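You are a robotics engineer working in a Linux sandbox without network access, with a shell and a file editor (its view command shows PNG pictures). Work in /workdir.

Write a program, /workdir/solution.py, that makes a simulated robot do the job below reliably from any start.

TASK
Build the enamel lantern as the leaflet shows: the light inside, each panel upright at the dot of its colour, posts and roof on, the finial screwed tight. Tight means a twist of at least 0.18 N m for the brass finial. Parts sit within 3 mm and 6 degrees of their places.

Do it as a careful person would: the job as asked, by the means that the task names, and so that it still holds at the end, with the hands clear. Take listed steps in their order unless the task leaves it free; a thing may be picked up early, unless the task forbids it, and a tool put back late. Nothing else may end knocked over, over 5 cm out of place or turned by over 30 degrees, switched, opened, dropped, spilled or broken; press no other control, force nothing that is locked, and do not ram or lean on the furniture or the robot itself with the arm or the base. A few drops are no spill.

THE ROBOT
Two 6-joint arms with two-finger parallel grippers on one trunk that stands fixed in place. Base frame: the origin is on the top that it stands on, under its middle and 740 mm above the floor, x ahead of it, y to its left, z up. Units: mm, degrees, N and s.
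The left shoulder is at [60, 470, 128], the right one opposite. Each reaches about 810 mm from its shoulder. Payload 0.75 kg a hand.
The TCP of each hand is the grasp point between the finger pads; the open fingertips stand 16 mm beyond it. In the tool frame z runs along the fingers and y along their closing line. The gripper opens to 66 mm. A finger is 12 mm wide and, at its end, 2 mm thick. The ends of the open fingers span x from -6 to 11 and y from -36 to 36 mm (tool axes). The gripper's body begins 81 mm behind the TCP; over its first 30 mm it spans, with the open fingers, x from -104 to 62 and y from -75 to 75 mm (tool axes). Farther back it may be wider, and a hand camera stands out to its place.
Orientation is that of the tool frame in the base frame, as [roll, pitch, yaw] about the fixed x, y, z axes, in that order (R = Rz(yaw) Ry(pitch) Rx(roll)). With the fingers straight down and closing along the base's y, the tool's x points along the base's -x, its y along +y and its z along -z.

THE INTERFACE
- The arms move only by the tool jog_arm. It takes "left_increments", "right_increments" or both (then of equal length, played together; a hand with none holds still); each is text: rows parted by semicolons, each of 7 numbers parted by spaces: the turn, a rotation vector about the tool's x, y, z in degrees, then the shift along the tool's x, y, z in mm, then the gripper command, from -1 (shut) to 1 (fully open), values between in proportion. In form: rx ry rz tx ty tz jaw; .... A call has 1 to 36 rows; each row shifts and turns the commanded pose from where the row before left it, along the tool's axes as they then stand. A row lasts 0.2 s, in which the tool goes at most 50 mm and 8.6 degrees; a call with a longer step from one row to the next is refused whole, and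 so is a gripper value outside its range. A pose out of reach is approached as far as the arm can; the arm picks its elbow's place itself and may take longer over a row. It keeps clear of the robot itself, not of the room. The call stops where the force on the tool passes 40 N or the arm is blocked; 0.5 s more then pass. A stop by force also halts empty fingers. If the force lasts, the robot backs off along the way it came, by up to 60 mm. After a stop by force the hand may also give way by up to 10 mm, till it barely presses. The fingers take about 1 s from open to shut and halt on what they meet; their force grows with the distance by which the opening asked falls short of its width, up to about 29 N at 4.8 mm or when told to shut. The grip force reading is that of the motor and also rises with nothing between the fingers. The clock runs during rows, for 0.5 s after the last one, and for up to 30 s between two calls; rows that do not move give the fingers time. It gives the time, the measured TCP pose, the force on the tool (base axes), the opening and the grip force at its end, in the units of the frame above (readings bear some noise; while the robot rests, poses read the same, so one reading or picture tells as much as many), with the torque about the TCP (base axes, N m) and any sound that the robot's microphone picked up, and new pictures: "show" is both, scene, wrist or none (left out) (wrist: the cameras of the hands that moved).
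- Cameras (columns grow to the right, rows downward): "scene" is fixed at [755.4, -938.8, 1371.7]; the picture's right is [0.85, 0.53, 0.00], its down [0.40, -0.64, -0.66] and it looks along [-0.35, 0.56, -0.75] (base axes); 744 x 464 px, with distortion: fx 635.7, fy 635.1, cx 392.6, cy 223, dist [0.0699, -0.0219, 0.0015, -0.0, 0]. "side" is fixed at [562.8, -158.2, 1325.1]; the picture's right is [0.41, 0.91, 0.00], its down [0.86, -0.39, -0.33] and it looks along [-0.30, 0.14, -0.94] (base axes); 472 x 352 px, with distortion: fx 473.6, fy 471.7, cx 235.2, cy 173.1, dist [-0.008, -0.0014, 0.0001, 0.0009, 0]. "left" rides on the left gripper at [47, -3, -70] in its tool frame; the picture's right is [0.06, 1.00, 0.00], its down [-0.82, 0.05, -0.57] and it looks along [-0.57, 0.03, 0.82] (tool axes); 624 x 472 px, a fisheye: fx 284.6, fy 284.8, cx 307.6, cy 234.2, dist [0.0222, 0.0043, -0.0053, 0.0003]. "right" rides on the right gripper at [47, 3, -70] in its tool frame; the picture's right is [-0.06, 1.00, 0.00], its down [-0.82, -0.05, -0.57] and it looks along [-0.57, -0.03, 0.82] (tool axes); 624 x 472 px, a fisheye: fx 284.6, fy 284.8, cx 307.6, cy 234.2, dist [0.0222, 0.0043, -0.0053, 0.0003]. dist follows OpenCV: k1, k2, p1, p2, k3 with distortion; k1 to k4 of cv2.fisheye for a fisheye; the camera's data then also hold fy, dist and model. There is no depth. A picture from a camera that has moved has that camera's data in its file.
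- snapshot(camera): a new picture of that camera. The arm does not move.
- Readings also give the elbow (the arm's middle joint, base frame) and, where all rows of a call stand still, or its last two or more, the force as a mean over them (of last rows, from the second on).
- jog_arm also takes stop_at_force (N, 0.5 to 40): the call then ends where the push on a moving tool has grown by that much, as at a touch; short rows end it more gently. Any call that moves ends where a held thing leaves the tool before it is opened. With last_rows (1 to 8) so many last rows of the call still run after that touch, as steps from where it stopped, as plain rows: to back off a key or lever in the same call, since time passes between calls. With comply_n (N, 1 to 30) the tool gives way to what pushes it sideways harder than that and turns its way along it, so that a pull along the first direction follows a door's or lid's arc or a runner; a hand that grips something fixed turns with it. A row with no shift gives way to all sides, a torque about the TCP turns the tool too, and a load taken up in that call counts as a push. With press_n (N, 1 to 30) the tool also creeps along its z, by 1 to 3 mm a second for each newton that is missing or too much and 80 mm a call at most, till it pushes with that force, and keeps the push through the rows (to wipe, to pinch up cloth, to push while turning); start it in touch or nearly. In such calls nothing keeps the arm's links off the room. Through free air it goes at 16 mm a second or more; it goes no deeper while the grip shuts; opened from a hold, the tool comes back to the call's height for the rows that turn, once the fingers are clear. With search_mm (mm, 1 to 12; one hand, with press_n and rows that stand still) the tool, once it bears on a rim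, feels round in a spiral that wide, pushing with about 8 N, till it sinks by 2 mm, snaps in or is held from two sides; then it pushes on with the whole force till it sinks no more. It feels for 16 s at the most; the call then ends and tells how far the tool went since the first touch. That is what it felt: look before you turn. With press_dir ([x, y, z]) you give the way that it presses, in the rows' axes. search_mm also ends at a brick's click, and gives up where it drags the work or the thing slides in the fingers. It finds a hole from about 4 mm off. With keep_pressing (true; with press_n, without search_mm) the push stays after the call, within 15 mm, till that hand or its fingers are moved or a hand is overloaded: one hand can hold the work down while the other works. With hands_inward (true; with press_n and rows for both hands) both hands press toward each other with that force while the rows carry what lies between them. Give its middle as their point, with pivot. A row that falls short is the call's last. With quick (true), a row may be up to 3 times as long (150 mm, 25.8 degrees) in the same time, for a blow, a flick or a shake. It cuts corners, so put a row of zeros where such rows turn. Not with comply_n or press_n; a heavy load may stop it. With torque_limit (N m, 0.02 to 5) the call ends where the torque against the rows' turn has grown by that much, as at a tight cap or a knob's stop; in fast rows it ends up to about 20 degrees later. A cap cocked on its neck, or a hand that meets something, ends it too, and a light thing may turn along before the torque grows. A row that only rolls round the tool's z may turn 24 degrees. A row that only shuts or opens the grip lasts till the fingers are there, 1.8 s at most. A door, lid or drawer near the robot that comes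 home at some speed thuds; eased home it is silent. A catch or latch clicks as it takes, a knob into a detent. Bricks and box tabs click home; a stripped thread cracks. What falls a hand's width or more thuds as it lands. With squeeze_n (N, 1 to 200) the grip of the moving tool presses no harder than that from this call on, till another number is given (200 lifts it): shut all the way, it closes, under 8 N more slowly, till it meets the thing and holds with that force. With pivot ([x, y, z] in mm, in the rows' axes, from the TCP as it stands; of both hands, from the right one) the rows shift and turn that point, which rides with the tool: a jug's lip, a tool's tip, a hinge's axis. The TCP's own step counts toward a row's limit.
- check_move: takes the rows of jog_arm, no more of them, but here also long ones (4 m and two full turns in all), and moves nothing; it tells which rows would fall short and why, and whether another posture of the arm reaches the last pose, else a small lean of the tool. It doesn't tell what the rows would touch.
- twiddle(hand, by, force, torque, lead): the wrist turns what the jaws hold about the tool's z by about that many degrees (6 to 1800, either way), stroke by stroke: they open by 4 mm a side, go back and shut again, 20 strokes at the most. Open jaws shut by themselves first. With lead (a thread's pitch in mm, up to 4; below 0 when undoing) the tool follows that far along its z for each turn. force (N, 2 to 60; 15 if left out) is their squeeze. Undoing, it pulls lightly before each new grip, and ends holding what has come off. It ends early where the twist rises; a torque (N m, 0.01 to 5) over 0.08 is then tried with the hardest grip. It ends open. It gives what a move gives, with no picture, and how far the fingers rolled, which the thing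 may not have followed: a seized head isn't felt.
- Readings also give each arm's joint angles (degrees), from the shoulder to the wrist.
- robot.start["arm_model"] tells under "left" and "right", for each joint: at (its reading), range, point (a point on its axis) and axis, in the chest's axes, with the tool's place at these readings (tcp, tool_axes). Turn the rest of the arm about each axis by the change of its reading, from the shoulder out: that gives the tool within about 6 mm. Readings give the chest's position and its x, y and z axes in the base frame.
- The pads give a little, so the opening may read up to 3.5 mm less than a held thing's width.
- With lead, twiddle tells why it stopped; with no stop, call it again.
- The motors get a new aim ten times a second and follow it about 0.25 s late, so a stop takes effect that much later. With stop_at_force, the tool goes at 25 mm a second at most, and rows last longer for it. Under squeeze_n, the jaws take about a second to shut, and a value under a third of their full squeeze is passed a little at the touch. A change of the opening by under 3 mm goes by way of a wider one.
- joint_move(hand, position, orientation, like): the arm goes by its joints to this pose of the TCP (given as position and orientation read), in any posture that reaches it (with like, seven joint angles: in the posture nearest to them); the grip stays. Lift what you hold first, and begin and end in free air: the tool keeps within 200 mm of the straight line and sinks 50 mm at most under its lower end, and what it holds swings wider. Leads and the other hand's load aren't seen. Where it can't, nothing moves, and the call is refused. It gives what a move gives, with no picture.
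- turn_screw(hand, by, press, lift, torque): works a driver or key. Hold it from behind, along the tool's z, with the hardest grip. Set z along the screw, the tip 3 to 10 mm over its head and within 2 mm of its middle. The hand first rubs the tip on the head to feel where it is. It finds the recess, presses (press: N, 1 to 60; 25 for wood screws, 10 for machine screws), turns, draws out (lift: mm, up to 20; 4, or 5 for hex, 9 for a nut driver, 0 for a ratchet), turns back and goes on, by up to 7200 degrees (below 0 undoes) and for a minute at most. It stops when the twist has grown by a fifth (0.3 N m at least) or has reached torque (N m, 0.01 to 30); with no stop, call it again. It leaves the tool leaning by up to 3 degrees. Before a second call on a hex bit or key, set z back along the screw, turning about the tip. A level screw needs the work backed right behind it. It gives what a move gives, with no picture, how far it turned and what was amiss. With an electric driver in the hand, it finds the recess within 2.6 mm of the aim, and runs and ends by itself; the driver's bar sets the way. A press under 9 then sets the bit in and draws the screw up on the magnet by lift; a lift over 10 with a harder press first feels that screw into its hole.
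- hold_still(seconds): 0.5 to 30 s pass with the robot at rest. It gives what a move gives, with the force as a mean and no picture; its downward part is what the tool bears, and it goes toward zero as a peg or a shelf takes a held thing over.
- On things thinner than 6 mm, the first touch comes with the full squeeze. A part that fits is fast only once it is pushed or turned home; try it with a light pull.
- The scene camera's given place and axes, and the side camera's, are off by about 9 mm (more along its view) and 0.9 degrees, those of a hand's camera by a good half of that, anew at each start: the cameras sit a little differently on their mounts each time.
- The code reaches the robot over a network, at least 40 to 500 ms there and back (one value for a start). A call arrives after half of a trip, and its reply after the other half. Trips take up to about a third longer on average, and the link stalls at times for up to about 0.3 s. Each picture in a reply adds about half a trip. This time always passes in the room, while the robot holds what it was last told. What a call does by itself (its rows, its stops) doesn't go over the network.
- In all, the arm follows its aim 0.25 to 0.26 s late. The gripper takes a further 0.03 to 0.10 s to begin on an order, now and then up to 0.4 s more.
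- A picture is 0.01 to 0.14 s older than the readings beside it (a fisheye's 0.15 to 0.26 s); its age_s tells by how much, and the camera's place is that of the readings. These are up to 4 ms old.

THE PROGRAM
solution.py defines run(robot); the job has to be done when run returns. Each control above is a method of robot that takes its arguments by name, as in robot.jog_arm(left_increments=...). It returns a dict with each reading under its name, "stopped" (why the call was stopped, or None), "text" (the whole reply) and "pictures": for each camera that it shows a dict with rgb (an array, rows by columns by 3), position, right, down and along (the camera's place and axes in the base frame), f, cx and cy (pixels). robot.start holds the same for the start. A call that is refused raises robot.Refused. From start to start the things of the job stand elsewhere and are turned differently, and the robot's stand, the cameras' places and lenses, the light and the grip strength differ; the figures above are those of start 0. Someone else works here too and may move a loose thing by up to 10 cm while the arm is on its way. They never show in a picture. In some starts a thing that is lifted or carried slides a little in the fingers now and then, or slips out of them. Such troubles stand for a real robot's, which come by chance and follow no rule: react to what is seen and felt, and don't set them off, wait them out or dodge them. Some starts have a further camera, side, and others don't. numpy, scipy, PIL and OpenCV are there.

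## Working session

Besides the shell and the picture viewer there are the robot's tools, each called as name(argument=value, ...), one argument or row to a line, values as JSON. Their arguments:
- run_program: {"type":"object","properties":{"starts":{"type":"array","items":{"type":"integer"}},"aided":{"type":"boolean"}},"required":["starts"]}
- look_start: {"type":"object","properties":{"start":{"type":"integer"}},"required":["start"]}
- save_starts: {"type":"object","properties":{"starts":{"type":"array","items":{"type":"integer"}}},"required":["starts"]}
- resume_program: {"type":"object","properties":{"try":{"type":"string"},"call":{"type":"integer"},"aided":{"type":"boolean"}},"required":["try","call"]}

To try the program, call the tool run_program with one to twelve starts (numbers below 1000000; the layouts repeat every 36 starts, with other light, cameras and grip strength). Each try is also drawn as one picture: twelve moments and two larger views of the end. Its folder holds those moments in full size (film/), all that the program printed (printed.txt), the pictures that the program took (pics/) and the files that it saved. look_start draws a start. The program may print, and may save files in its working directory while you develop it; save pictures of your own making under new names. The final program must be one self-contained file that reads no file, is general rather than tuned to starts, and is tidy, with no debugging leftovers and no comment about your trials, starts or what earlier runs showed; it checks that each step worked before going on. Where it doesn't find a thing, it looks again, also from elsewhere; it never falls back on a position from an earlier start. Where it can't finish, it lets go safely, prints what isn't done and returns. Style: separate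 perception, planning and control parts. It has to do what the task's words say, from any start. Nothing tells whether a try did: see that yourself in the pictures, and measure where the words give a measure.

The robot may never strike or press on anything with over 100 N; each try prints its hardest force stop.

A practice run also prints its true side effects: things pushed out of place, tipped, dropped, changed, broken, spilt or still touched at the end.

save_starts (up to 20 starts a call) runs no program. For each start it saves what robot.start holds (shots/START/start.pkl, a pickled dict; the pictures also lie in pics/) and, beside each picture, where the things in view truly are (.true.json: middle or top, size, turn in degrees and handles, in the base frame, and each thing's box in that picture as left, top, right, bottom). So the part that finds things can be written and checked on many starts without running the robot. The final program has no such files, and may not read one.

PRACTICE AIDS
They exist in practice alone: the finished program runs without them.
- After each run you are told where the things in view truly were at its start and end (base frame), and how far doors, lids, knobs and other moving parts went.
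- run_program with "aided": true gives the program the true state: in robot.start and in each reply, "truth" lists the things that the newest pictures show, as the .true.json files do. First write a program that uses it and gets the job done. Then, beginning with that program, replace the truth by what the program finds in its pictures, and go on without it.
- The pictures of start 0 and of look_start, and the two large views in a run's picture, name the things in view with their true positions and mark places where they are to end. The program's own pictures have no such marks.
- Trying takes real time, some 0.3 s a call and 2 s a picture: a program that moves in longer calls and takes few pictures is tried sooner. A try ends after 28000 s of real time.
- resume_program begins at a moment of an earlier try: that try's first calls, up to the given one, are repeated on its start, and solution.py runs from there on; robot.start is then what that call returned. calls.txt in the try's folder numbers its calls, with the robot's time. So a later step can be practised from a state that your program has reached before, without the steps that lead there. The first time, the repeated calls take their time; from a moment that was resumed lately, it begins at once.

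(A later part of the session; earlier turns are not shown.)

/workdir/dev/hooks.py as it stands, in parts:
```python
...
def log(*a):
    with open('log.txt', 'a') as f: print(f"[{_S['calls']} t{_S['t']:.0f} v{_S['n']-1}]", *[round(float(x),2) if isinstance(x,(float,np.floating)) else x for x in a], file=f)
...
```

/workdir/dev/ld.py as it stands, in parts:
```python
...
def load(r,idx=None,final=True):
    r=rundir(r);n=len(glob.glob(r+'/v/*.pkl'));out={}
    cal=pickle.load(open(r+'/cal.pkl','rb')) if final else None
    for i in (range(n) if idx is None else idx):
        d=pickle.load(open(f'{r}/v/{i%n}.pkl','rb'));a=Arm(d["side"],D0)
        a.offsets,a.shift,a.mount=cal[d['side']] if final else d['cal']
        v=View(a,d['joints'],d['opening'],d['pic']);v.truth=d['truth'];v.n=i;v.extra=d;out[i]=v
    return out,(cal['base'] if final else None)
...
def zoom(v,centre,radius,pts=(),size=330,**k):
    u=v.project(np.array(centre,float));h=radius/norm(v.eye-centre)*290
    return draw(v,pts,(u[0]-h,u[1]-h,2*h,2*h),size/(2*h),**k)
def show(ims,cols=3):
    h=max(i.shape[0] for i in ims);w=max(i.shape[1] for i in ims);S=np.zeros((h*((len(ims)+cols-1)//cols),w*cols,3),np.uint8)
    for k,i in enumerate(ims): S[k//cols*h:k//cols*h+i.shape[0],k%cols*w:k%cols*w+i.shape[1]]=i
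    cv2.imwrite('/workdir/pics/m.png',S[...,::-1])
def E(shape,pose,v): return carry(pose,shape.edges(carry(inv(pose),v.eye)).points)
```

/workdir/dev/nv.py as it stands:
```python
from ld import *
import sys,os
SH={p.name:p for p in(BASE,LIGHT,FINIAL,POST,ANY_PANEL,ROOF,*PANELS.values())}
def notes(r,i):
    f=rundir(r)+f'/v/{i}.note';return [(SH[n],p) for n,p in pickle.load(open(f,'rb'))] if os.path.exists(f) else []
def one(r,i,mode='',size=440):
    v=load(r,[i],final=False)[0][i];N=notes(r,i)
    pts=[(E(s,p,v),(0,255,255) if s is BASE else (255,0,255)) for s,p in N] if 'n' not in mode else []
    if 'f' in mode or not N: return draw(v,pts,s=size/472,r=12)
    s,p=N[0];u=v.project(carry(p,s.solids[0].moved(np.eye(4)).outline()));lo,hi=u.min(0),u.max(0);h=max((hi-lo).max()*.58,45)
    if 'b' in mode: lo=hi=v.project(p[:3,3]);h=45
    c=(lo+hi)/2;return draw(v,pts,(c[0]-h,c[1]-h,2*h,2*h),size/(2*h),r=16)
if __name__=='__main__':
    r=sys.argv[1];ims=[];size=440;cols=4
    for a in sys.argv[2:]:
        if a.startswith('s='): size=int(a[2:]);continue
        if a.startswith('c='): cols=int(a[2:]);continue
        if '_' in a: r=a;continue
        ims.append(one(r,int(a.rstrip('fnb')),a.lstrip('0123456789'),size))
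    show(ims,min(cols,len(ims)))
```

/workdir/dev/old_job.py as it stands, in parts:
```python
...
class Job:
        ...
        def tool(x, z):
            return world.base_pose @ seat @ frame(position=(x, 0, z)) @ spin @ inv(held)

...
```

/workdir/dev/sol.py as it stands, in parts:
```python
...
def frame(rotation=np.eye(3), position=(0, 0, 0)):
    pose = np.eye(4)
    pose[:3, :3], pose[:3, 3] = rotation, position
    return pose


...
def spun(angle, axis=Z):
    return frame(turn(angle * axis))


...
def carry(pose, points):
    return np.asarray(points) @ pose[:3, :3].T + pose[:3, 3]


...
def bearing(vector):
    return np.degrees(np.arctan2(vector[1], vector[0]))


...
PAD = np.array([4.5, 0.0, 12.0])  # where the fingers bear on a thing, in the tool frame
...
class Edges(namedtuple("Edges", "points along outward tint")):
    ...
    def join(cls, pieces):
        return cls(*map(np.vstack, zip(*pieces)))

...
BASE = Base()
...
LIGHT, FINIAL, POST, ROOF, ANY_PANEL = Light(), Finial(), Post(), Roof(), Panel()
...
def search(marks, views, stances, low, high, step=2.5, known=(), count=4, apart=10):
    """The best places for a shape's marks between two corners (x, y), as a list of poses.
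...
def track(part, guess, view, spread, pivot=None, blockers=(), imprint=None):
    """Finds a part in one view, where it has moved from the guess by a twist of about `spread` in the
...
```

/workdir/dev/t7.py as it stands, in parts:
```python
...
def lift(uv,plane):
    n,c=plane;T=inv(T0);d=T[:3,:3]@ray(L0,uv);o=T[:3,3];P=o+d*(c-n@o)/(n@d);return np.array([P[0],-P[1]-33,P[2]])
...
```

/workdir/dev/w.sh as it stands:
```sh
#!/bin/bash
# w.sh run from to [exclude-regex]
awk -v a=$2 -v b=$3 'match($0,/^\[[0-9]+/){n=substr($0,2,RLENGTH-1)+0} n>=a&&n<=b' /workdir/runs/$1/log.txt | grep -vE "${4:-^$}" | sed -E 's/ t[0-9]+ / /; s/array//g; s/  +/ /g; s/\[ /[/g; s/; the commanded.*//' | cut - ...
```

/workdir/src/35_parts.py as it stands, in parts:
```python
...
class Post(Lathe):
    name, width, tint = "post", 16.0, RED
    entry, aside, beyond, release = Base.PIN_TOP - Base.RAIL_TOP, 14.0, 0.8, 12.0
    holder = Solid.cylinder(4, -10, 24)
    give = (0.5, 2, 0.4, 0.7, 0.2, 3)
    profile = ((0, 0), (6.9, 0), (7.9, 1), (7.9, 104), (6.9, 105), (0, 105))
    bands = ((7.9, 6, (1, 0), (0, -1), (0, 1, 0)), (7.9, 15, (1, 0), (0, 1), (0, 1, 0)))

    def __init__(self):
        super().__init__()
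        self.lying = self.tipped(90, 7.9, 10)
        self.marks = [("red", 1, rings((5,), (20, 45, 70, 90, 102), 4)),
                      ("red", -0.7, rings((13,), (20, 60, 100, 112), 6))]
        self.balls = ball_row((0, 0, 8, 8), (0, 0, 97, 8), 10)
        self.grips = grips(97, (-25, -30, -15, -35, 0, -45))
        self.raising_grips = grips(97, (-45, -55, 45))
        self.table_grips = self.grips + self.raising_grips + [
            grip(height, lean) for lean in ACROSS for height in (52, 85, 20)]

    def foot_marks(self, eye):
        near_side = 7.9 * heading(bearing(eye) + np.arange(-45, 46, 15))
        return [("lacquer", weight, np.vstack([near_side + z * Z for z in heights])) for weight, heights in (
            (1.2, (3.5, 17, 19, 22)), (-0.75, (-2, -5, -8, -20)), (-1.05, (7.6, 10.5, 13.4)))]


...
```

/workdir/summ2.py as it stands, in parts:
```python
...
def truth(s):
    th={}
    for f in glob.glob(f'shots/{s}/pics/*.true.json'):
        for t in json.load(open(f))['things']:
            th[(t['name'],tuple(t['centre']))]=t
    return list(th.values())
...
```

```bash
cd /workdir; sed -i 's/give = (0.5, 2, 0.4, 0.7, 0.2, 3)/give = (0.5, 3.5, 0.4, 0.7, 0.2, 3)/' src/35_parts.py; python3 build.py; bash dev/w.sh 043_start163 26 75 '^$' 140 | head -100; bash dev/w.sh 043_start163 186 245 '^$' 140
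```

```text
2551 lines
[26 v25] cal [3.77 1.3 1.55 3.24 1.89 1.52 2.35 0.99 1.09 1.26 1.4 1.28] [-0. -0. 35.1 164.75 28.93 -0. ]
[26 v25] stock ['yellow', 'blue', 'teal', 'yellow', 'blue', 'teal'] 
 yellow panel [131.59 -261.71 66.45] [-0.03 0.01 1. ] 
 yellow panel [56.9 -255.39 67.89] [-0. -0. 1.] 
 blue panel [62.34 -166.28 67.98] [0. 0. 1.] 
 blue panel [206.38 -266.32 70.61] [-0.01 -0. 1. ] 
 teal panel [137.42 -171.47 66.42] [-0.03 0.01 1. ] 
 teal panel [212.15 -176.35 70.21] [-0.01 0. 1. ] 
 post [95.69 317.75 62.33] [0.01 -0. 1. ] 
 post [40.49 318.37 62.25] [0.01 0. 1. ] 
 post [40.32 258.29 61.76] [0. -0. 1.] 
 post [94.69 197.51 62.66] [0. -0. 1.] 
 post [39.48 197.76 62.59] [0.01 0. 1. ] 
 post [94.9 257.3 62.08] [0.01 -0. 1. ] 
 roof [220.29 256.33 18.59] [0. 0. 1.] 
 light [245.82 -262.97 28.22] [-0.7 -0.7 -0.18] 
 finial [300.19 -96.61 6.66] [0.18 0.97 -0.17]
[26 v25] MARK
[30 v28] tumble 0.87 251.42
[30 v28] inspect light True [247.59 -262.69 30.86] [-0. 0. 1.]
[32 v29] base 0.82 418.7 592 [-0.19 0.17 -0.08 -0.22 -0.9 0.69]
[34 v30] pick light 0.87 1.02 [0.79 0.05 0.01 -0.07 0.63 -0.41]
[35 v30] at grasp [0.02 -0.11 -0.14 0.18 -0.05 -0.35]
[37 v31] held 38.1 0.66 1.01 [-13.71 -0.14 29.85] [-0.15 -1.97 -1. ]
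[37 v31] insert light right [60.16 38.67 80.23 48.37 74.07 66.08] 47.94
[38 v32] held 37.5 0.74 0.92 [-12.1 0.15 31.41] [-0.59 -2. 0.16]
[38 v32] base 0.88 228.08 289 [0.01 0. 0.05 -0.59 0.35 -0.1 ]
[38 v32] seen [0.55 1.8 189.84]
[39 v33] held 37.5 0.75 0.87 [-12.42 0.12 32.75] [-0.05 -0.14 -1.17]
[39 v33] base 0.88 214.67 269 [0.01 -0. -0.11 0.72 -0.26 -0.34]
[39 v33] seen [-0.37 -0.46 175.23]
[40 v33] tried [-0.03 0.97 169.29] [2.2, 4.2, 6.1]
[42 v34] held 37.5 0.75 0.82 [-11.71 -0.16 32.21] [0.24 -0.91 0.88]
[42 v34] base 0.89 202.3 254 [0.01 -0. 0.05 -0.44 0.3 0.11]
[42 v34] seen [-0.39 -0.56 171.53]
[43 v34] tried [-0.42 0.41 170.14] [4.7, 6.7, 8.3]
[45 v35] held 37.5 0.78 0.85 [-8.88 -0.01 33.26] [-1.49 -5.17 1.26]
[45 v35] base 0.9 213.95 267 [0. -0.01 -0.02 -0.01 -0.24 -0.55]
[45 v35] seen [-0.01 2.57 176.77]
[46 v36] held 37.5 0.81 0.79 [-8.56 0.06 33.52] [-0.24 -0.6 0.01]
[46 v36] base 0.89 176.43 223 [0. -0.01 -0.08 0.02 0.06 0.17]
[46 v36] seen [0.31 2.22 172.13]
[47 v36] tried [-0.72 3.86 171.76] [4.7, 8.4, 8.4]
[49 v37] held 37.5 0.82 0.81 [-8.62 0.04 33.69] [0.03 0.01 -0.17]
[49 v37] base 0.88 162.01 209 [0. -0.01 0.06 -0.14 -0.07 0.02]
[49 v37] seen [-1.68 -0.89 172.52]
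[50 v37] tried [-2.57 0.51 171.78] [4.6, 7.2, 8.1]
[52 v38] held 37.5 0.82 0.81 [-8.64 0.06 33.68] [-0.03 0.01 -0. ]
[52 v38] base 0.89 166.17 212 [0. -0.01 0.05 0.22 0.04 -0.25]
[52 v38] seen [-1.23 0.77 174.19]
[53 v39] held 37.5 0.82 0.79 [-8.6 0.05 33.62] [0.02 0. 0.07]
[53 v39] base 0.9 171.36 220 [0. -0.01 -0.13 0.11 -0.01 0.27]
[53 v39] seen [-0.94 2.25 171.91]
[54 v39] tried [-1.6 4.04 171.7 ] [4.1, 7.8, 8.9]
[56 v40] held 37.5 0.82 0.8 [-8.48 0.07 33.59] [-0.1 -0.17 0.1 ]
[56 v40] base 0.89 166.52 210 [0. -0.01 0.06 -0.14 0.06 -0.19]
[56 v40] seen [-0.33 -0.59 172.76]
[57 v41] held 37.5 0.82 0.8 [-8.52 0.08 33.71] [-0.01 0.03 -0.12]
[57 v41] base 0.88 160.92 205 [0. -0.01 0.08 -0.13 0.23 0.08]
[57 v41] seen [-0.07 -2.16 173.12]
[58 v41] tried [-0.86 -0.47 172.52] [4.2, 7.4, 9.3]
[60 v42] held 37.5 0.82 0.8 [-8.53 0. 33.66] [0.09 -0.05 0.03]
[60 v42] base 0.86 160.78 207 [0. -0.01 -0.02 0.16 -0.21 -0.5 ]
[60 v42] seen [-2.4 -0.73 172.92]
[61 v43] held 37.5 0.81 0.79 [-8.64 0.07 33.75] [-0.06 0.18 -0.13]
[61 v43] base 0.9 165.24 213 [0. -0.01 -0.07 0.06 -0. 0.23]
[61 v43] seen [-1.95 0.44 172.43]
[62 v43] tried [-2.17 1.43 172.21] [5.3, 8.1, 8.4]
[64 v44] held 37.5 0.82 0.81 [-8.62 0.02 33.64] [0.06 -0.03 0.1 ]
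[64 v44] base 0.88 162.65 212 [0. -0.01 0.09 0.24 0.32 0.24]
[64 v44] seen [1.36 -0.22 172.71]
[65 v44] tried [0.35 0.92 172.33] [5.1, 8.4, 8.5]
[67 v45] held 37.5 0.82 0.8 [-8.55 0.02 33.63] [-0.03 -0.08 0.05]
[67 v45] base 0.9 170.68 220 [0. -0.01 -0.1 -0.43 -0.29 0.23]
[67 v45] seen [-1.29 3.75 172.26]
[68 v45] tried [-3.49 5.17 166.57] [2.1, 5.6, 2.7]
[70 v46] held 37.5 0.82 0.8 [-8.46 0.1 33.61] [-0.16 -0.09 0.07]
[70 v46] base 0.9 160.55 201 [0. -0.01 0.04 0.47 0.08 -0.15]
[70 v46] seen [0.36 -4.26 173.45]
[71 v47] held 37.5 0.82 0.8 [-8.47 0.12 33.66] [-0.03 -0.01 -0.04]
[71 v47] base 0.87 156.2 202 [0. -0.01 0.01 -0.28 -0.11 -0.05]
[71 v47] seen [0.81 -2.93 173.45]
[72 v47] tried [-0.38 -1.28 172.98] [4.2, 7.3, 8.7]
[74 v48] held 37.5 0.81 0.8 [-8.51 0.01 33.62] [0.18 0.04 0. ]
[74 v48] base 0.9 164.16 210 [0. -0.01 -0.08 -0.29 0.09 -0.2 ]
[74 v48] seen [-5.47 1.09 172. ]
[75 v49] held 37.5 0.81 0.81 [-8.58 0.12 33.76] [-0.15 0.08 -0.15]
[75 v49] base 0.87 159.61 207 [-0. -0.01 0.07 0.33 -0.02 0.37]
[75 v49] seen [-3.09 0.4 172.67]
[187 v97] held 36.9 0.82 0.75 [-9.39 -0.36 35.65] [0.07 0.17 -0.18]
[187 v97] base 0.89 177.64 223 [0. -0.01 -0.1 -0.17 0.37 0.12]
[187 v97] seen [1.85 1.25 172.61]
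[188 v98] held 36.9 0.8 0.76 [-9.33 -0.49 35.54] [0.19 -0.1 0.13]
[188 v98] base 0.91 182.53 229 [0. -0.01 0.1 0.19 -0.32 -0.16]
[188 v98] seen [2.85 2.98 172.43]
[189 v98] tried [0.86 4.39 172.2 ] [4.9, 9.9, 9.0]
[190 v98] MISHAP the light does not go in
[190 v98] MARK
[193 v99] held 36.9 0.81 0.75 [-9.35 -0.49 36.03] [-0.07 -0.13 -0.4 ]
[195 v99] set down 10.0 [299.94 90.71 5.87]
[196 v99] set down 0 [300.39 94.12 5.47]
[201 v101] find lantern [-0.41 0.08 0.1 1.3 0. 0.78]
[204 v102] base 0.85 439.79 599 [0.53 0.08 -0.02 -1.17 0.88 -0.28]
[206 v103] pick light 0.88 1.19 [-0.25 0.53 -0.02 -1.43 1.02 -4.74]
[207 v103] at grasp [-0.05 -0.29 0.35 0.78 0.05 -1.29]
[209 v104] held 37.5 0.78 1.03 [-13.53 0.14 30.2 ] [1.69 -1.53 -1.42]
[209 v104] insert light left [54.37 25.84 102.57 58.26 64.98 58.84] 47.57
[210 v105] held 37.5 0.8 0.99 [-12.88 0.11 31.29] [1.51 -0.83 -0.25]
[210 v105] base 0.94 245.93 296 [0. 0.01 -0.13 0.27 0.08 -0.25]
[210 v105] seen [0.44 0.12 195.94]
[211 v106] held 37.5 0.84 0.94 [-12.47 0.05 30.98] [0.4 -0.06 0.5 ]
[211 v106] base 0.94 215.64 263 [-0. -0. 0.02 -0.07 0.08 0.22]
[211 v106] seen [-0.54 0.99 172.75]
[212 v107] held 37.5 0.87 0.92 [-12.23 0.13 31.09] [0.29 -0.29 0.1 ]
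[212 v107] base 0.94 214.63 257 [-0. -0. 0.02 -0.05 -0.23 -0.44]
[212 v107] seen [-1. -0.27 174.09]
[213 v107] tried [-1.94 0.72 161.42] [1.2, -2.5, 2.7]
[215 v108] held 37.5 0.96 1.18 [-12.37 0.06 31.65] [1.09 -0.55 -0.5 ]
[215 v108] base 0.75 200.41 326 [0.06 -0.01 0.15 -0.04 0.42 0.47]
[215 v108] seen [-1.9 -0.08 0.32]
[215 v108] home [-1.9 -0.08 0.32] [1.8, -1.3, 3.9] 0.33
[217 v109] base 0.82 229.88 330 [0.09 -0.14 -0.09 0.04 -0.33 0.3 ]
[217 v109] RELEASED 0.7 0.82 [2.29 1.96 -0.54 -0.3 1.06 -0.23]
[217 v109] MARK
[220 v110] pick yellow panel 0.66 0.79 [-0.47 -1.06 -0.65 0.36 -1.24 0.05]
[221 v110] at grasp [0.31 -0.01 -0.22 -0.51 0.15 -0.85]
[223 v110] STOPPED stopped in row 10 (right hand): the held thing left the tool
[223 v110] MISHAP the right arm stopped in row 10 (right hand): the held thing left the tool
[223 v110] MARK
[226 v112] find lantern [-0.69 0.03 -0.04 0.43 -0.83 -0.19]
[229 v115] inspect yellow panel True [132.35 -262.08 66.65] [-0. -0. 1.]
[231 v116] pick yellow panel 0.7 0.81 [-0.12 0.28 0.44 0.32 -0.18 -0.19]
[232 v116] at grasp [0.28 -0.43 -0.39 -1.17 0.43 -1.56]
[234 v117] held 45.0 0.79 0.79 [24.9 0.4 113.46] [-0.15 -0.4 -0.06]
[234 v117] insert yellow panel right [78.19 38.74 50.71 -4.42 80.02 13.75] 10.83
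[235 v118] held 45.0 0.84 0.84 [25.2 0.38 113.44] [-0.01 -0.07 -0.03]
[235 v118] base 0.88 170.47 221 [0.62 -0.27 0.17 -0.93 1.39 -1.06]
[235 v118] seen [2.08 -2.75 29.45]
[236 v119] held 45.0 0.85 0.86 [25.16 0.43 113.48] [-0.04 0.04 -0.03]
[236 v119] base 0.88 170.32 225 [0.09 0.22 -0.03 -0.34 -0.43 0.26]
[236 v119] seen [0.18 1.73 16.12]
[237 v120] held 45.0 0.85 0.87 [25.12 0.5 113.33] [-0.04 0.08 0.16]
[237 v120] base 0.89 175.68 225 [0.1 -0.05 -0.06 0.29 0.28 0.1 ]
[237 v120] seen [0.2 -0.81 15.24]
[238 v120] tried [0.26 -0.65 3.34] [3.8, 14.3, 2.2]
[239 v121] held 45.0 0.83 0.93 [25.02 0.54 113.43] [-0.01 0.03 -0.08]
[239 v121] base 0.87 170.23 227 [-0.09 0.18 0.07 -0.33 -0.35 0.02]
[239 v121] seen [0.52 -0.66 -0.06]
[239 v121] home [0.52 -0.66 -0.06] [1.4, 3.1, 2.3] 0.04
[241 v122] base 0.87 177.93 240 [-0.04 -0.11 0.04 0.17 0.22 -0. ]
[241 v122] RELEASED 0.82 0.84 [0.15 -0.58 -0.11 0.4 0.84 -1.5 ]
[241 v122] MARK
[243 v123] pick blue panel 0.76 0.79 [0.09 -0.22 0.51 1.21 1.86 -3.51]
[244 v123] at grasp [-0.05 -0.05 0.25 0.12 0.01 -0.25]
```

```bash
cd /workdir; grep -h "\] cal " runs/0[234]*/log.txt | python3 -c "
import sys,re,numpy as np
m=[]
for l in sys.stdin:
    e=np.array(re.findall(r'\[(.*?)\]',l)[1].split(),float);h=len(e)//2
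    m.append(round(max(np.median(e[:h]),np.median(e[h:])),1))
print(sorted(map(float,m)))"
```

```text
[1.0, 1.1, 1.1, 1.2, 1.2, 1.2, 1.2, 1.2, 1.3, 1.3, 1.3, 1.3, 1.3, 1.3, 1.4, 1.4, 1.4, 1.4, 1.4, 1.4, 1.5, 1.5, 1.6, 1.6, 1.6, 1.6, 1.6, 1.7, 1.7, 1.7, 1.7, 1.7, 1.8, 1.8, 1.8, 1.8, 1.9, 1.9, 1.9, 2.0, 2.0, 2.0, 2.1, 2.1, 2.1, 2.1, 2.1, 2.2, 2.3, 2.4, 2.5, 2.5, 2.5, 2.6, 2.6, 2.6, 2.6, 2.6, 3.0, 3.2, 3.4, 3.7, 4.0, 4.2, 4.3, 5.0, 5.1]
```

```bash
cd /workdir/dev; bash w.sh 043_start163 76 186 'base' 110 | awk '/tried|MISH|find|wider|insert/ || (/held/ && ++n%6==0)' | head -60; python3 nv.py 043_start163 31f 33fn 34fn 35fn 45fn 76fn s=380 c=3
```

```text
[76 v49] tried [-3.82 1.77 171.24] [5.1, 8.8, 7.7]
[80 v51] tried [2.1 1.3 172.63] [6.0, 7.4, 9.1]
[83 v52] tried [-3.39 -1.22 172.21] [5.2, 8.5, 8.2]
[87 v54] tried [1.28 4.35 172.07] [3.7, 7.9, 6.9]
[88 v54] MISHAP the light does not go in
[91 v56] find lantern None
[91 v56] find lantern [-0.04 0.08 0.24 -1.44 0.99 -1.6 ]
[91 v56] insert light right [62.88 36.48 79.82 39.59 71.01 71.64] 38.81
[92 v57] held 37.5 0.8 0.76 [-8.29 -0.03 33.63] [0.03 -0.21 0.21]
[95 v59] tried [-1.35 1.08 172.21] [5.2, 7.6, 9.0]
[99 v61] tried [-0.61 -0.01 172.5 ] [5.5, 8.3, 9.5]
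[102 v62] tried [0.39 2.4 171.98] [4.4, 7.9, 8.0]
[104 v63] held 37.5 0.81 0.79 [-8.34 0.03 33.58] [-0.12 -0.04 0.12]
[106 v64] tried [-1.96 -0.52 171.96] [5.3, 7.3, 9.3]
[109 v65] tried [-1.78 2.15 171.76] [5.5, 9.0, 7.6]
[112 v66] tried [-0.61 -0.38 172.71] [5.0, 8.7, 8.7]
[115 v67] tried [-2.78 0.35 171.69] [5.0, 7.8, 8.1]
[118 v68] tried [0.08 0.51 172.49] [4.6, 8.8, 8.6]
[120 v69] held 37.5 0.81 0.8 [-8.37 -0.03 33.65] [0.06 0.14 -0.03]
[121 v69] tried [-1.58 4.16 171.68] [5.2, 8.9, 6.6]
[124 v70] tried [-0.4 -1.71 172.98] [5.1, 8.0, 9.2]
[127 v71] tried [-4.59 2.69 171.15] [5.8, 8.2, 7.8]
[131 v73] tried [2.04 1.27 172.42] [4.5, 6.9, 9.9]
[134 v74] tried [-4.44 -1.31 172.01] [5.6, 6.7, 8.9]
[136 v75] held 36.9 0.82 0.79 [-8.51 -0. 33.74] [-0.01 0.14 -0.06]
[138 v76] tried [1.45 3.51 171.46] [5.6, 8.7, 8.0]
[139 v76] MISHAP the light does not go in
[142 v78] find lantern None
[142 v78] find lantern [-0.05 0.07 0.35 -1.37 0.77 -2.32]
[142 v78] insert light right [62.94 36.87 79.07 39.09 71.72 71.53] 38.58
[146 v81] tried [-1.24 1.27 172.07] [4.9, 8.7, 8.3]
[149 v82] tried [-1.38 1.66 171.84] [4.5, 7.4, 8.3]
[151 v83] held 36.9 0.83 0.79 [-8.08 0.13 33.7 ] [-0.03 -0.03 -0.01]
[152 v83] tried [-0.8 1.89 171.95] [5.8, 8.3, 8.0]
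[156 v85] tried [-1.68 0.62 172.03] [5.0, 7.4, 7.2]
[159 v86] tried [-2.1 2.42 171.87] [4.4, 8.5, 8.0]
[162 v87] tried [-1.08 -0.07 172.55] [5.0, 8.4, 9.0]
[165 v89] held 36.9 0.78 0.74 [-9.16 -0.27 35.63] [0.18 -0.04 0.12]
[166 v89] tried [-3.36 2.02 171.99] [4.6, 7.8, 9.7]
[169 v90] tried [0.62 1.04 172.73] [4.5, 6.5, 9.7]
[172 v91] tried [-1.53 4.75 171.4 ] [4.5, 7.8, 9.3]
[175 v92] tried [-0.79 -1.2 173.12] [5.6, 7.1, 10.0]
[179 v94] tried [-3.92 2.29 172.07] [4.5, 6.9, 8.8]
[181 v95] held 36.9 0.81 0.72 [-9.29 -0.17 35.71] [0.19 0.11 -0.03]
[182 v95] tried [2.52 0.84 172.43] [4.7, 7.5, 10.2]
[185 v96] tried [-3.65 -1.22 172.66] [4.7, 8.6, 9.7]
```

View /workdir/pics/m.png

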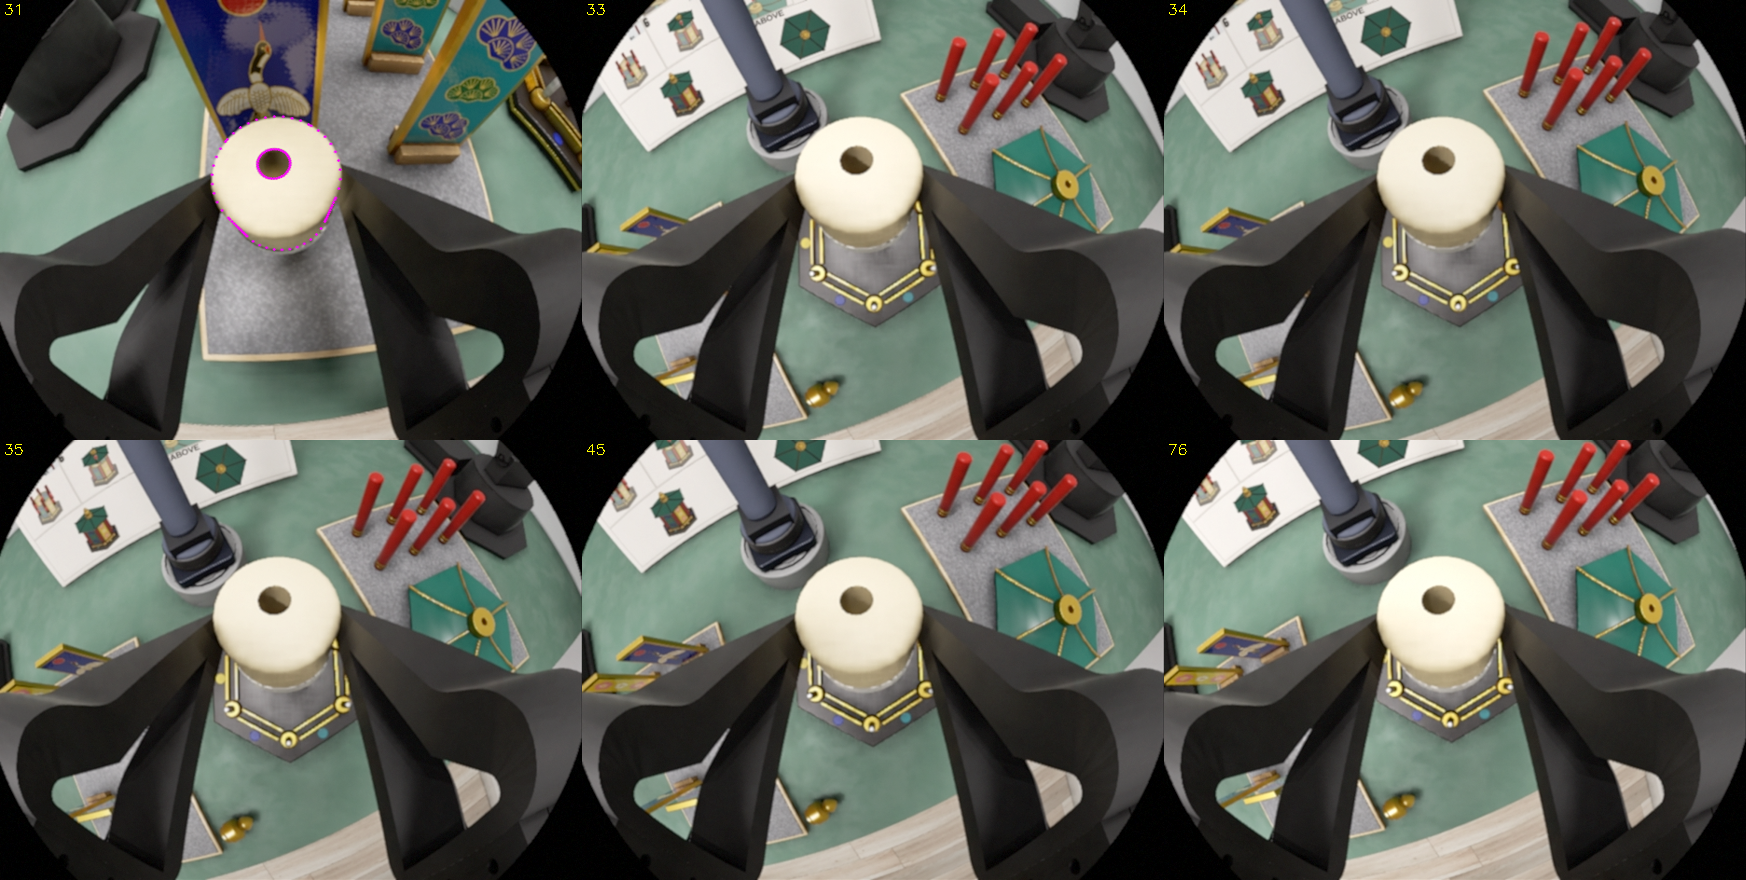

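```bash
cd /workdir/dev; cat > t111.py <<'E'
from nv import *
import re
rows=[];first=True
for r in sorted(glob.glob('/workdir/runs/0[34]*')):
    if not os.path.exists(r+'/log.txt') or int(r.split('/')[-1][:3])<31: continue
    on=False;seq=[];last=None;ins=''
    for l in open(r+'/log.txt'):
        m=re.match(r'\[\d+ t\d+ v(\d+)\]\s+(\S+) ?(.*)',l)
        if not m: continue
        i,k,rest=int(m[1]),m[2],m[3]
        if k=='insert':
            on=rest.startswith('light')
            if on: ins=rest.split()[1][0]+rest.split()[-1][:3]
        if not on: continue
        if k=='seen': last=(i,np.array(re.search(r'\[(.*?)\]',rest)[1].split(),float))
        if k=='tried':
            t=np.array(re.search(r'\[(.*?)\]',rest)[1].split(),float)
            v=load(r,[last[0]],final=False)[0][last[0]];s=''
            if v.truth:
                T=v.truth['things'] if isinstance(v.truth,dict) else v.truth
                L=[x for x in T if 'light' in x['name']];B=[x for x in T if 'base' in x['name']]
                if first and L: print(L[0]);first=False
                if L and B:
                    b=notes(r,last[0])[0][1];d=np.array(L[0]['centre'])-B[0]['centre']+[0,0,B[0]['centre'][2]-18-18.8]
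                    e=b[:3,:3]@last[1]*0+spun(bearing(b[:3,0]))[:3,:3]@last[1]-d
                    s=' err '+str((spun(-bearing(-v.tool[:3,0]))[:3,:3]@e).round(1))
            seq.append(f'{t[2]:.0f}'+s)
        if k=='RELEASED': on=False
    if seq: print(r[-12:],ins,' | '.join(seq[:4]),len(seq))
E
python3 t111.py
```

```text
{'name': 'cream ring light', 'centre': [180.0, -25.0, 210.0], 'size': [40.0, 38.0, 37.0], 'yaw': 58.0, 'tilt': 2, 'foot_top_z': [190.0, 229.0]}
/031_start64 r47. 162 err [-0.1 -0.1 -1.1] 1
/031_start68 r47. 162 err [-0.7 -0.1 -0.2] 1
/031_start71 r45. 161 err [-1.3 -0.5 -0.1] 1
/031_start73 r50. 163 err [-1.8 -0.5 -0.2] 1
/031_start74 r47. 161 err [-1.7 -0.4 -0.9] 1
/031_start75 l47. 162 err [ 0.8  0.1 -1.1] | 162 err [-1.3 -0.6 -0.3] 2
/031_start77 r48. 168 err [-5.1  1.2 -2.3] | 168 err [-5.1  1.1 -1.7] | 168 err [-5.4  1.5 -2.1] | 169 err [-4.9  0.8 -1.6] 9
/031_start82 r49. 162 err [-1.6  0.2 -0.3] 1
/031_start88 r49. 161 err [0.5 0.3 1.1] 1
/031_start91 r48. 162 err [-2.3 -0.5  0.6] 1
/031_start93 r47. 163 err [-1.5  0.5 -0.8] 1
/031_start94 r48. 162 err [ 0.3 -0.2  0.3] 1
036_start108 r50. 162 err [1.1 0.4 1.3] 1
036_start112 r49. 162 err [ 0.4 -0.1  0.7] 1
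036_start114 r47. 163 err [-2.7 -0.7  1.5] 1
036_start115 r49. 161 err [-0.2  0.5  0.9] 1
036_start116 r50. 159 err [-1.1 -0.9 -0. ] 1
036_start117 r45. 167 err [-2.  -0.1  0.1] | 164 err [-1.5  0.1 -0.6] 2
036_start119 r48. 161 err [-0.4  0.3 -0.8] 1
036_start120 r49. 162 err [-1.7  0.2 -0.4] 1
036_start121 r48. 164 err [-1.4 -0.2 -0.7] 1
036_start122 r48. 164 err [-1.1  0.2 -0.3] 1
036_start123 r47. 165 err [-1.5  0.6  0.1] | 162 err [-1.7  1.1 -0.3] 2
036_start125 r50. 164 err [-1.1 -0.7 -0.7] 1
037_start126 r48. 163 err [-1.7 -0.6  0.2] 1
037_start128 r49. 164 err [-2.   0.2 -0.6] 1
037_start131 r46. 163 err [-1.8 -0.8  1.3] 1
037_start132 r50. 168 err [-2.3  0.2 -0.4] | 162 err [-1.8  0.3 -0.9] 2
037_start133 r44. 162 err [-0.6 -0.  -0.4] 1
037_start134 r49. 162 err [-1.4 -0.8  0.2] 1
037_start135 r43. 163 err [-1.2  0.3  0.2] 1
037_start137 r44. 162 err [-2.3 -0.3  0.3] 1
037_start138 r49. 162 err [-1.6 -0.9  0.8] 1
037_start139 r49. 161 err [-1.  -0.  -0.7] 1
037_start141 r47. 161 err [-1.2  0.6 -0.9] 1
037_start142 r39. 162 err [-1.3 -1.4  0.1] 1
038_start144 r48. 163 err [-0.2  0.2  0.8] 1
038_start145 r49. 160 err [-1.9  0.3  0.1] 1
038_start146 r47. 162 err [-1.5 -0.6 -0.7] 1
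038_start147 r48. 162 err [1.  0.2 0.8] 1
038_start148 r48. 160 err [1.  0.3 0.5] 1
038_start149 r50. 163 err [-2.   0.7 -0.2] 1
038_start150 r45. 163 err [-0.7  0.3  1.1] 1
038_start151 r48. 169 err [-2.6  0.4 -1.3] | 170 err [-2.8  1.  -0.9] | 170 err [-3.1  0.4 -0. ] | 170 err [-2.7  0.8 -0. ] 9
038_start152 r48. 160 err [-1.3  0.  -0.7] 1
038_start153 r45. 163 err [-0.5  0.3 -0.4] 1
038_start154 r50. 163 err [-1.5 -0.1  0.7] 1
038_start155 r48. 162 err [-1.  -0.3 -0.3] 1
043_start156 r48. 162 1
043_start157 r49. 162 1
043_start158 r47. 162 1
043_start159 r50. 163 1
043_start160 r49. 161 1
043_start161 r50. 161 1
043_start162 r45. 162 1
043_start163 l47. 169 | 170 | 172 | 172 43
043_start164 r47. 162 1
043_start165 r48. 165 | 163 2
043_start166 r47. 161 1
043_start167 r50. 162 1
```

```bash
cd /workdir/dev; cat > t112.py <<'E'
from nv import *
import re
from multiprocessing import Pool
# first light picks: lift view (has the held note) and the true tilt at the first aim
ims=[];rows=[]
for r in sorted(glob.glob('/workdir/runs/0[34]*')):
    if not os.path.exists(r+'/log.txt') or int(r.split('/')[-1][:3])<31: continue
    on=False;lift=None;held=None;last=None
    for l in open(r+'/log.txt'):
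        m=re.match(r'\[\d+ t\d+ v(\d+)\]\s+(\S+) ?(.*)',l)
        if not m: continue
        i,k,rest=int(m[1]),m[2],m[3]
        if k=='held': held=(i,np.array(re.search(r'\[(.*?)\]',rest)[1].split(),float))
        if k=='insert' and rest.startswith('light'): on=True;lift=held
        if on and k=='seen': last=(i,np.array(re.search(r'\[(.*?)\]',rest)[1].split(),float),held[1])
        if on and k=='tried':
            rows.append((r,lift[0],last,float(re.search(r'\[(.*?)\]',rest)[1].split()[2])));break
pickle.dump(rows,open('lights.pkl','wb'))
T=[]
for r,i,last,z in rows:
    v=load(r,[last[0]],final=False)[0][last[0]]
    if v.truth:
        t=v.truth['things'] if isinstance(v.truth,dict) else v.truth
        T.append((r[-3:],[x.get('tilt',0) for x in t if 'light' in x['name']][0],int(z)))
print(T)
for r,i,last,z in rows:
    if r[-12:] in ('/031_start77','038_start151','043_start163','038_start147','036_start108','037_start132'):
        v=load(r,[i],final=False)[0][i];P=notes(r,i)[0][1]
        ims.append(zoom(v,carry(P,19*Z),30,[(E(LIGHT,P,v),(255,0,255))],size=480,r=18,label=r[-3:],gamma=1.2))
show(ims,3)
E
python3 t112.py
```

```text
[('t64', 2, 161), ('t68', 2, 161), ('t71', 2, 161), ('t73', 3, 162), ('t74', 2, 161), ('t75', 1, 161), ('t77', 13, 168), ('t82', 3, 162), ('t88', 0, 161), ('t91', 4, 162), ('t93', 3, 162), ('t94', 1, 162), ('108', 0, 161), ('112', 1, 161), ('114', 3, 162), ('115', 1, 161), ('116', 2, 159), ('117', 2, 167), ('119', 2, 161), ('120', 2, 161), ('121', 2, 163), ('122', 3, 163), ('123', 2, 164), ('125', 3, 163), ('126', 3, 162), ('128', 2, 163), ('131', 4, 162), ('132', 2, 167), ('133', 2, 162), ('134', 3, 161), ('135', 2, 163), ('137', 4, 161), ('138', 4, 161), ('139', 2, 161), ('141', 2, 161), ('142', 4, 162), ('144', 1, 163), ('145',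 4, 160), ('146', 2, 162), ('147', 0, 161), ('148', 1, 159), ('149', 5, 162), ('150', 2, 162), ('151', 10, 169), ('152', 3, 160), ('153', 3, 163), ('154', 3, 162), ('155', 2, 161)]
```

View /workdir/pics/m.png

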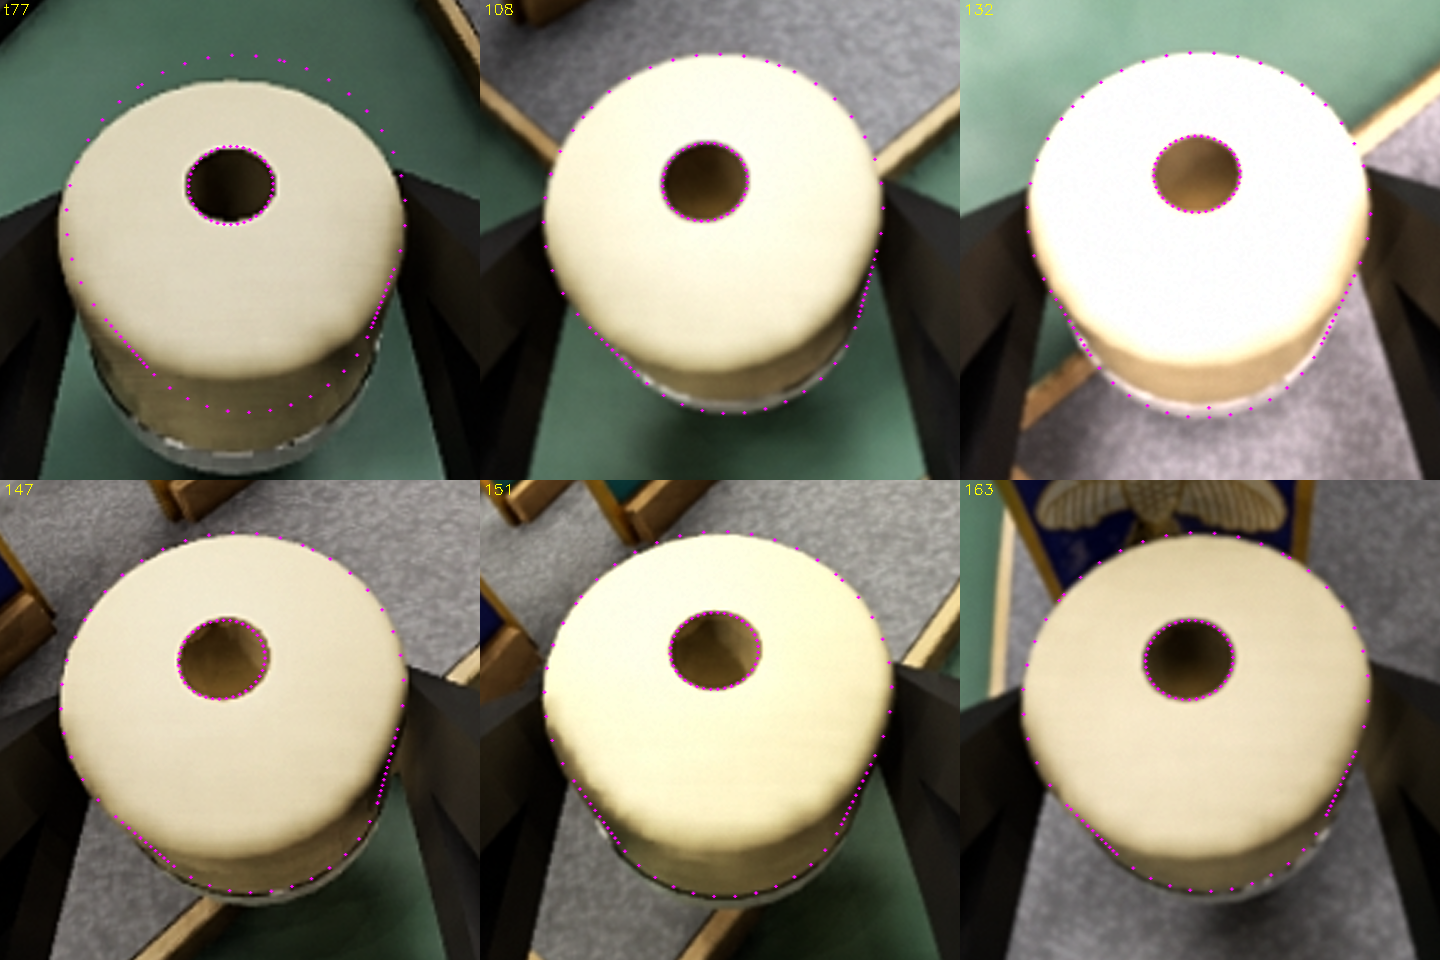

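```bash
cd /workdir/dev; sed -n 1,58p ../src/30_kit.py; cat > t113.py <<'E'
from nv import *
import re
from multiprocessing import Pool
cv2.setNumThreads(1)
# all aided views with the light held near the rod: chain the tracker from the lift view
def chains():
    out=[]
    for r in sorted(glob.glob('/workdir/runs/0[34]*')):
        if not os.path.exists(r+'/log.txt') or int(r.split('/')[-1][:3])<31: continue
        on=False;held=None;seq=[];n=0
        for l in open(r+'/log.txt'):
            m=re.match(r'\[\d+ t\d+ v(\d+)\]\s+(\S+) ?(.*)',l)
            if not m: continue
            i,k,rest=int(m[1]),m[2],m[3]
            if k=='held': held=i
            if k=='insert' and rest.startswith('light'): on=True;lift=held
            if on and k=='seen': seq.append(i)
            if on and k=='tried':
                n+=1
                if float(re.search(r'\[(.*?)\]',rest)[1].split()[2])<164.5 or n>=4: out.append((r,lift,seq));break
    return out
def see(v,held):
    part=LIGHT;pads=v.tool@frame(position=PAD)
    seen,slid=(track(part,v.tool@held,v,g,pads) for g in (part.give,np.maximum(part.give,(0,5,0,5,0,7))))
    return slid if slid.outline>seen.outline+0.15 else seen
def chain(c):
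    r,lift,seq=c;V=load(r,[lift,*seq],final=False)[0];v=V[lift];held=inv(v.tool)@notes(r,lift)[0][1];held=inv(v.tool)@see(v,held).pose;out=[]
    for i in seq:
        v=V[i];s=see(v,held);held=inv(v.tool)@s.pose;N=notes(r,i)
        if not v.truth or N[0][0] is not BASE: out.append((r,i,s.pose,None,None,None));continue
        T=v.truth['things'] if isinstance(v.truth,dict) else v.truth
        L=[x for x in T if 'light' in x['name']];B=[x for x in T if 'base' in x['name']]
        if not(L and B): continue
        b=N[0][1];lv=spun(bearing(b[:3,0]))@inv(b);P=lv@s.pose
        d=np.array(L[0]['centre'])-B[0]['centre']+[0,0,B[0]['centre'][2]];R=spun(-bearing(-v.tool[:3,0]))[:3,:3]
        out.append((r,i,s.pose,R@(carry(P,LIGHT.middle)-d),np.degrees(R@P[:3,2])[:2],L[0].get('tilt',0)))
    return out
def run(name):
    with Pool(2) as P: R=P.map(chain,chains())
    last=[c[-1] for c in R if c and c[-1][3] is not None]
    e=np.array([o[3] for o in last]);te=np.array([norm(o[4]) for o in last]);tt=np.array([o[5] for o in last])
    print(name,'pos med',np.median(e,0).round(2),'sd',e.std(0).round(2),'tilt est-true',np.mean(te-tt).round(2),np.std(te-tt).round(2),'worst',[(o[0][-3:],o[3].round(1),o[4].round(0),o[5]) for o in last if abs(norm(o[4])-o[5])>3 or abs(o[3][0])>2.5])
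    return R
if __name__=='__main__':
    R=run('now');ims=[]
    for c in R:
        if c and c[0][0][-12:] in ('/031_start77','038_start151','043_start163'):
            for r,i,P,*_ in (c[1],c[-1]):
                v=load(r,[i],final=False)[0][i];ims.append(zoom(v,carry(P,19*Z),30,[(E(LIGHT,P,v),(255,0,255))],size=440,r=18,label=r[-3:]+' '+str(i),gamma=1.2))
    show(ims[::2]+ims[1::2],3)
E
time python3 t113.py
```

```text
# ----------------------------------------------------------------------------------------------
# Models of the kit
# ----------------------------------------------------------------------------------------------

class Edges(namedtuple("Edges", "points along outward tint")):
    """Samples of a thing's edges.  The mix of red, green and blue in tint falls off outward; the
    shorter the tint, the more any other change of colour counts too."""

    @classmethod
    def of(cls, points, along, outward, tint):
        return cls(*(np.broadcast_to(np.asarray(a, float), np.shape(points))
                     for a in (points, along, outward, tint)))

    @classmethod
    def line(cls, a, b, outward, tint, count):
        points = np.linspace(a, b, 2 * count + 1)[1::2]
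        return cls.of(points, unit(np.subtract(b, a)), outward, tint)

    @classmethod
    def circle(cls, centre, radius, tint, count, outward=1):
        spokes = heading(np.arange(count) * 360 / count)
        return cls.of(np.add(centre, radius * spokes), np.cross(Z, spokes), outward * spokes, tint)

    @classmethod
    def join(cls, pieces):
        return cls(*map(np.vstack, zip(*pieces)))

    def turned(self, rotation):
        return Edges(self.points @ rotation.T, self.along @ rotation.T, self.outward @ rotation.T, self.tint)

    def moved(self, pose):
        return self.turned(pose[:3, :3])._replace(points=carry(pose, self.points))

    def where(self, keep):
        return Edges(*(a[keep] for a in self))

    def seen_past(self, solids, eye):
        edges = self
        for solid in solids:
            edges = edges.where(~solid.hides(eye, edges.points))
        return edges

    def drop(self, changes):
        """How much these changes of colour, one for each sample, look like the edge."""
        return (changes * self.tint).sum(-1) + np.maximum(1 - norm(self.tint, axis=1), 0) * norm(changes, axis=-1)


ANY = (0, 0, 0)
BRIGHT = (0.7, 0.7, 0)
DARK = (-0.58, -0.58, -0.58)
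GOLDEN = (0.6, 0.35, -0.72)
GLOSSY = (0.2, 0.12, -0.24)
RED = (0.45, -0.45, 0)


class Fingers:
    """Both fingers as their own camera sees them."""

now pos med [-1.29  0.03 -0.14] sd [1.1  0.51 0.76] tilt est-true -2.0 2.52 worst [('t77', array([-5.2,  1. , -1.3]), array([-0., -0.]), 13), ('t91', array([-2.2, -0.6,  0.6]), array([ 0., -0.]), 4), ('125', array([-2.8, -0.5,  1.4]), array([9., 0.]), 3), ('131', array([-1.7, -1. ,  1.4]), array([ 0., -0.]), 4), ('137', array([-2.2, -0. ,  0.2]), array([0., 1.]), 4), ('138', array([-1.7, -0.8,  1.1]), array([0., 0.]), 4), ('142', array([-1.1, -1.3,  0.2]), array([0., 0.]), 4), ('149', array([-1.8,  0.6, -0.2]), array([ 0., -0.]), 5), ('151', array([-2.7,  0.7, -0.3]), array([-1., -0.]), 9)]
real	0m25.979s
user	0m47.618s
sys	0m1.876s
```

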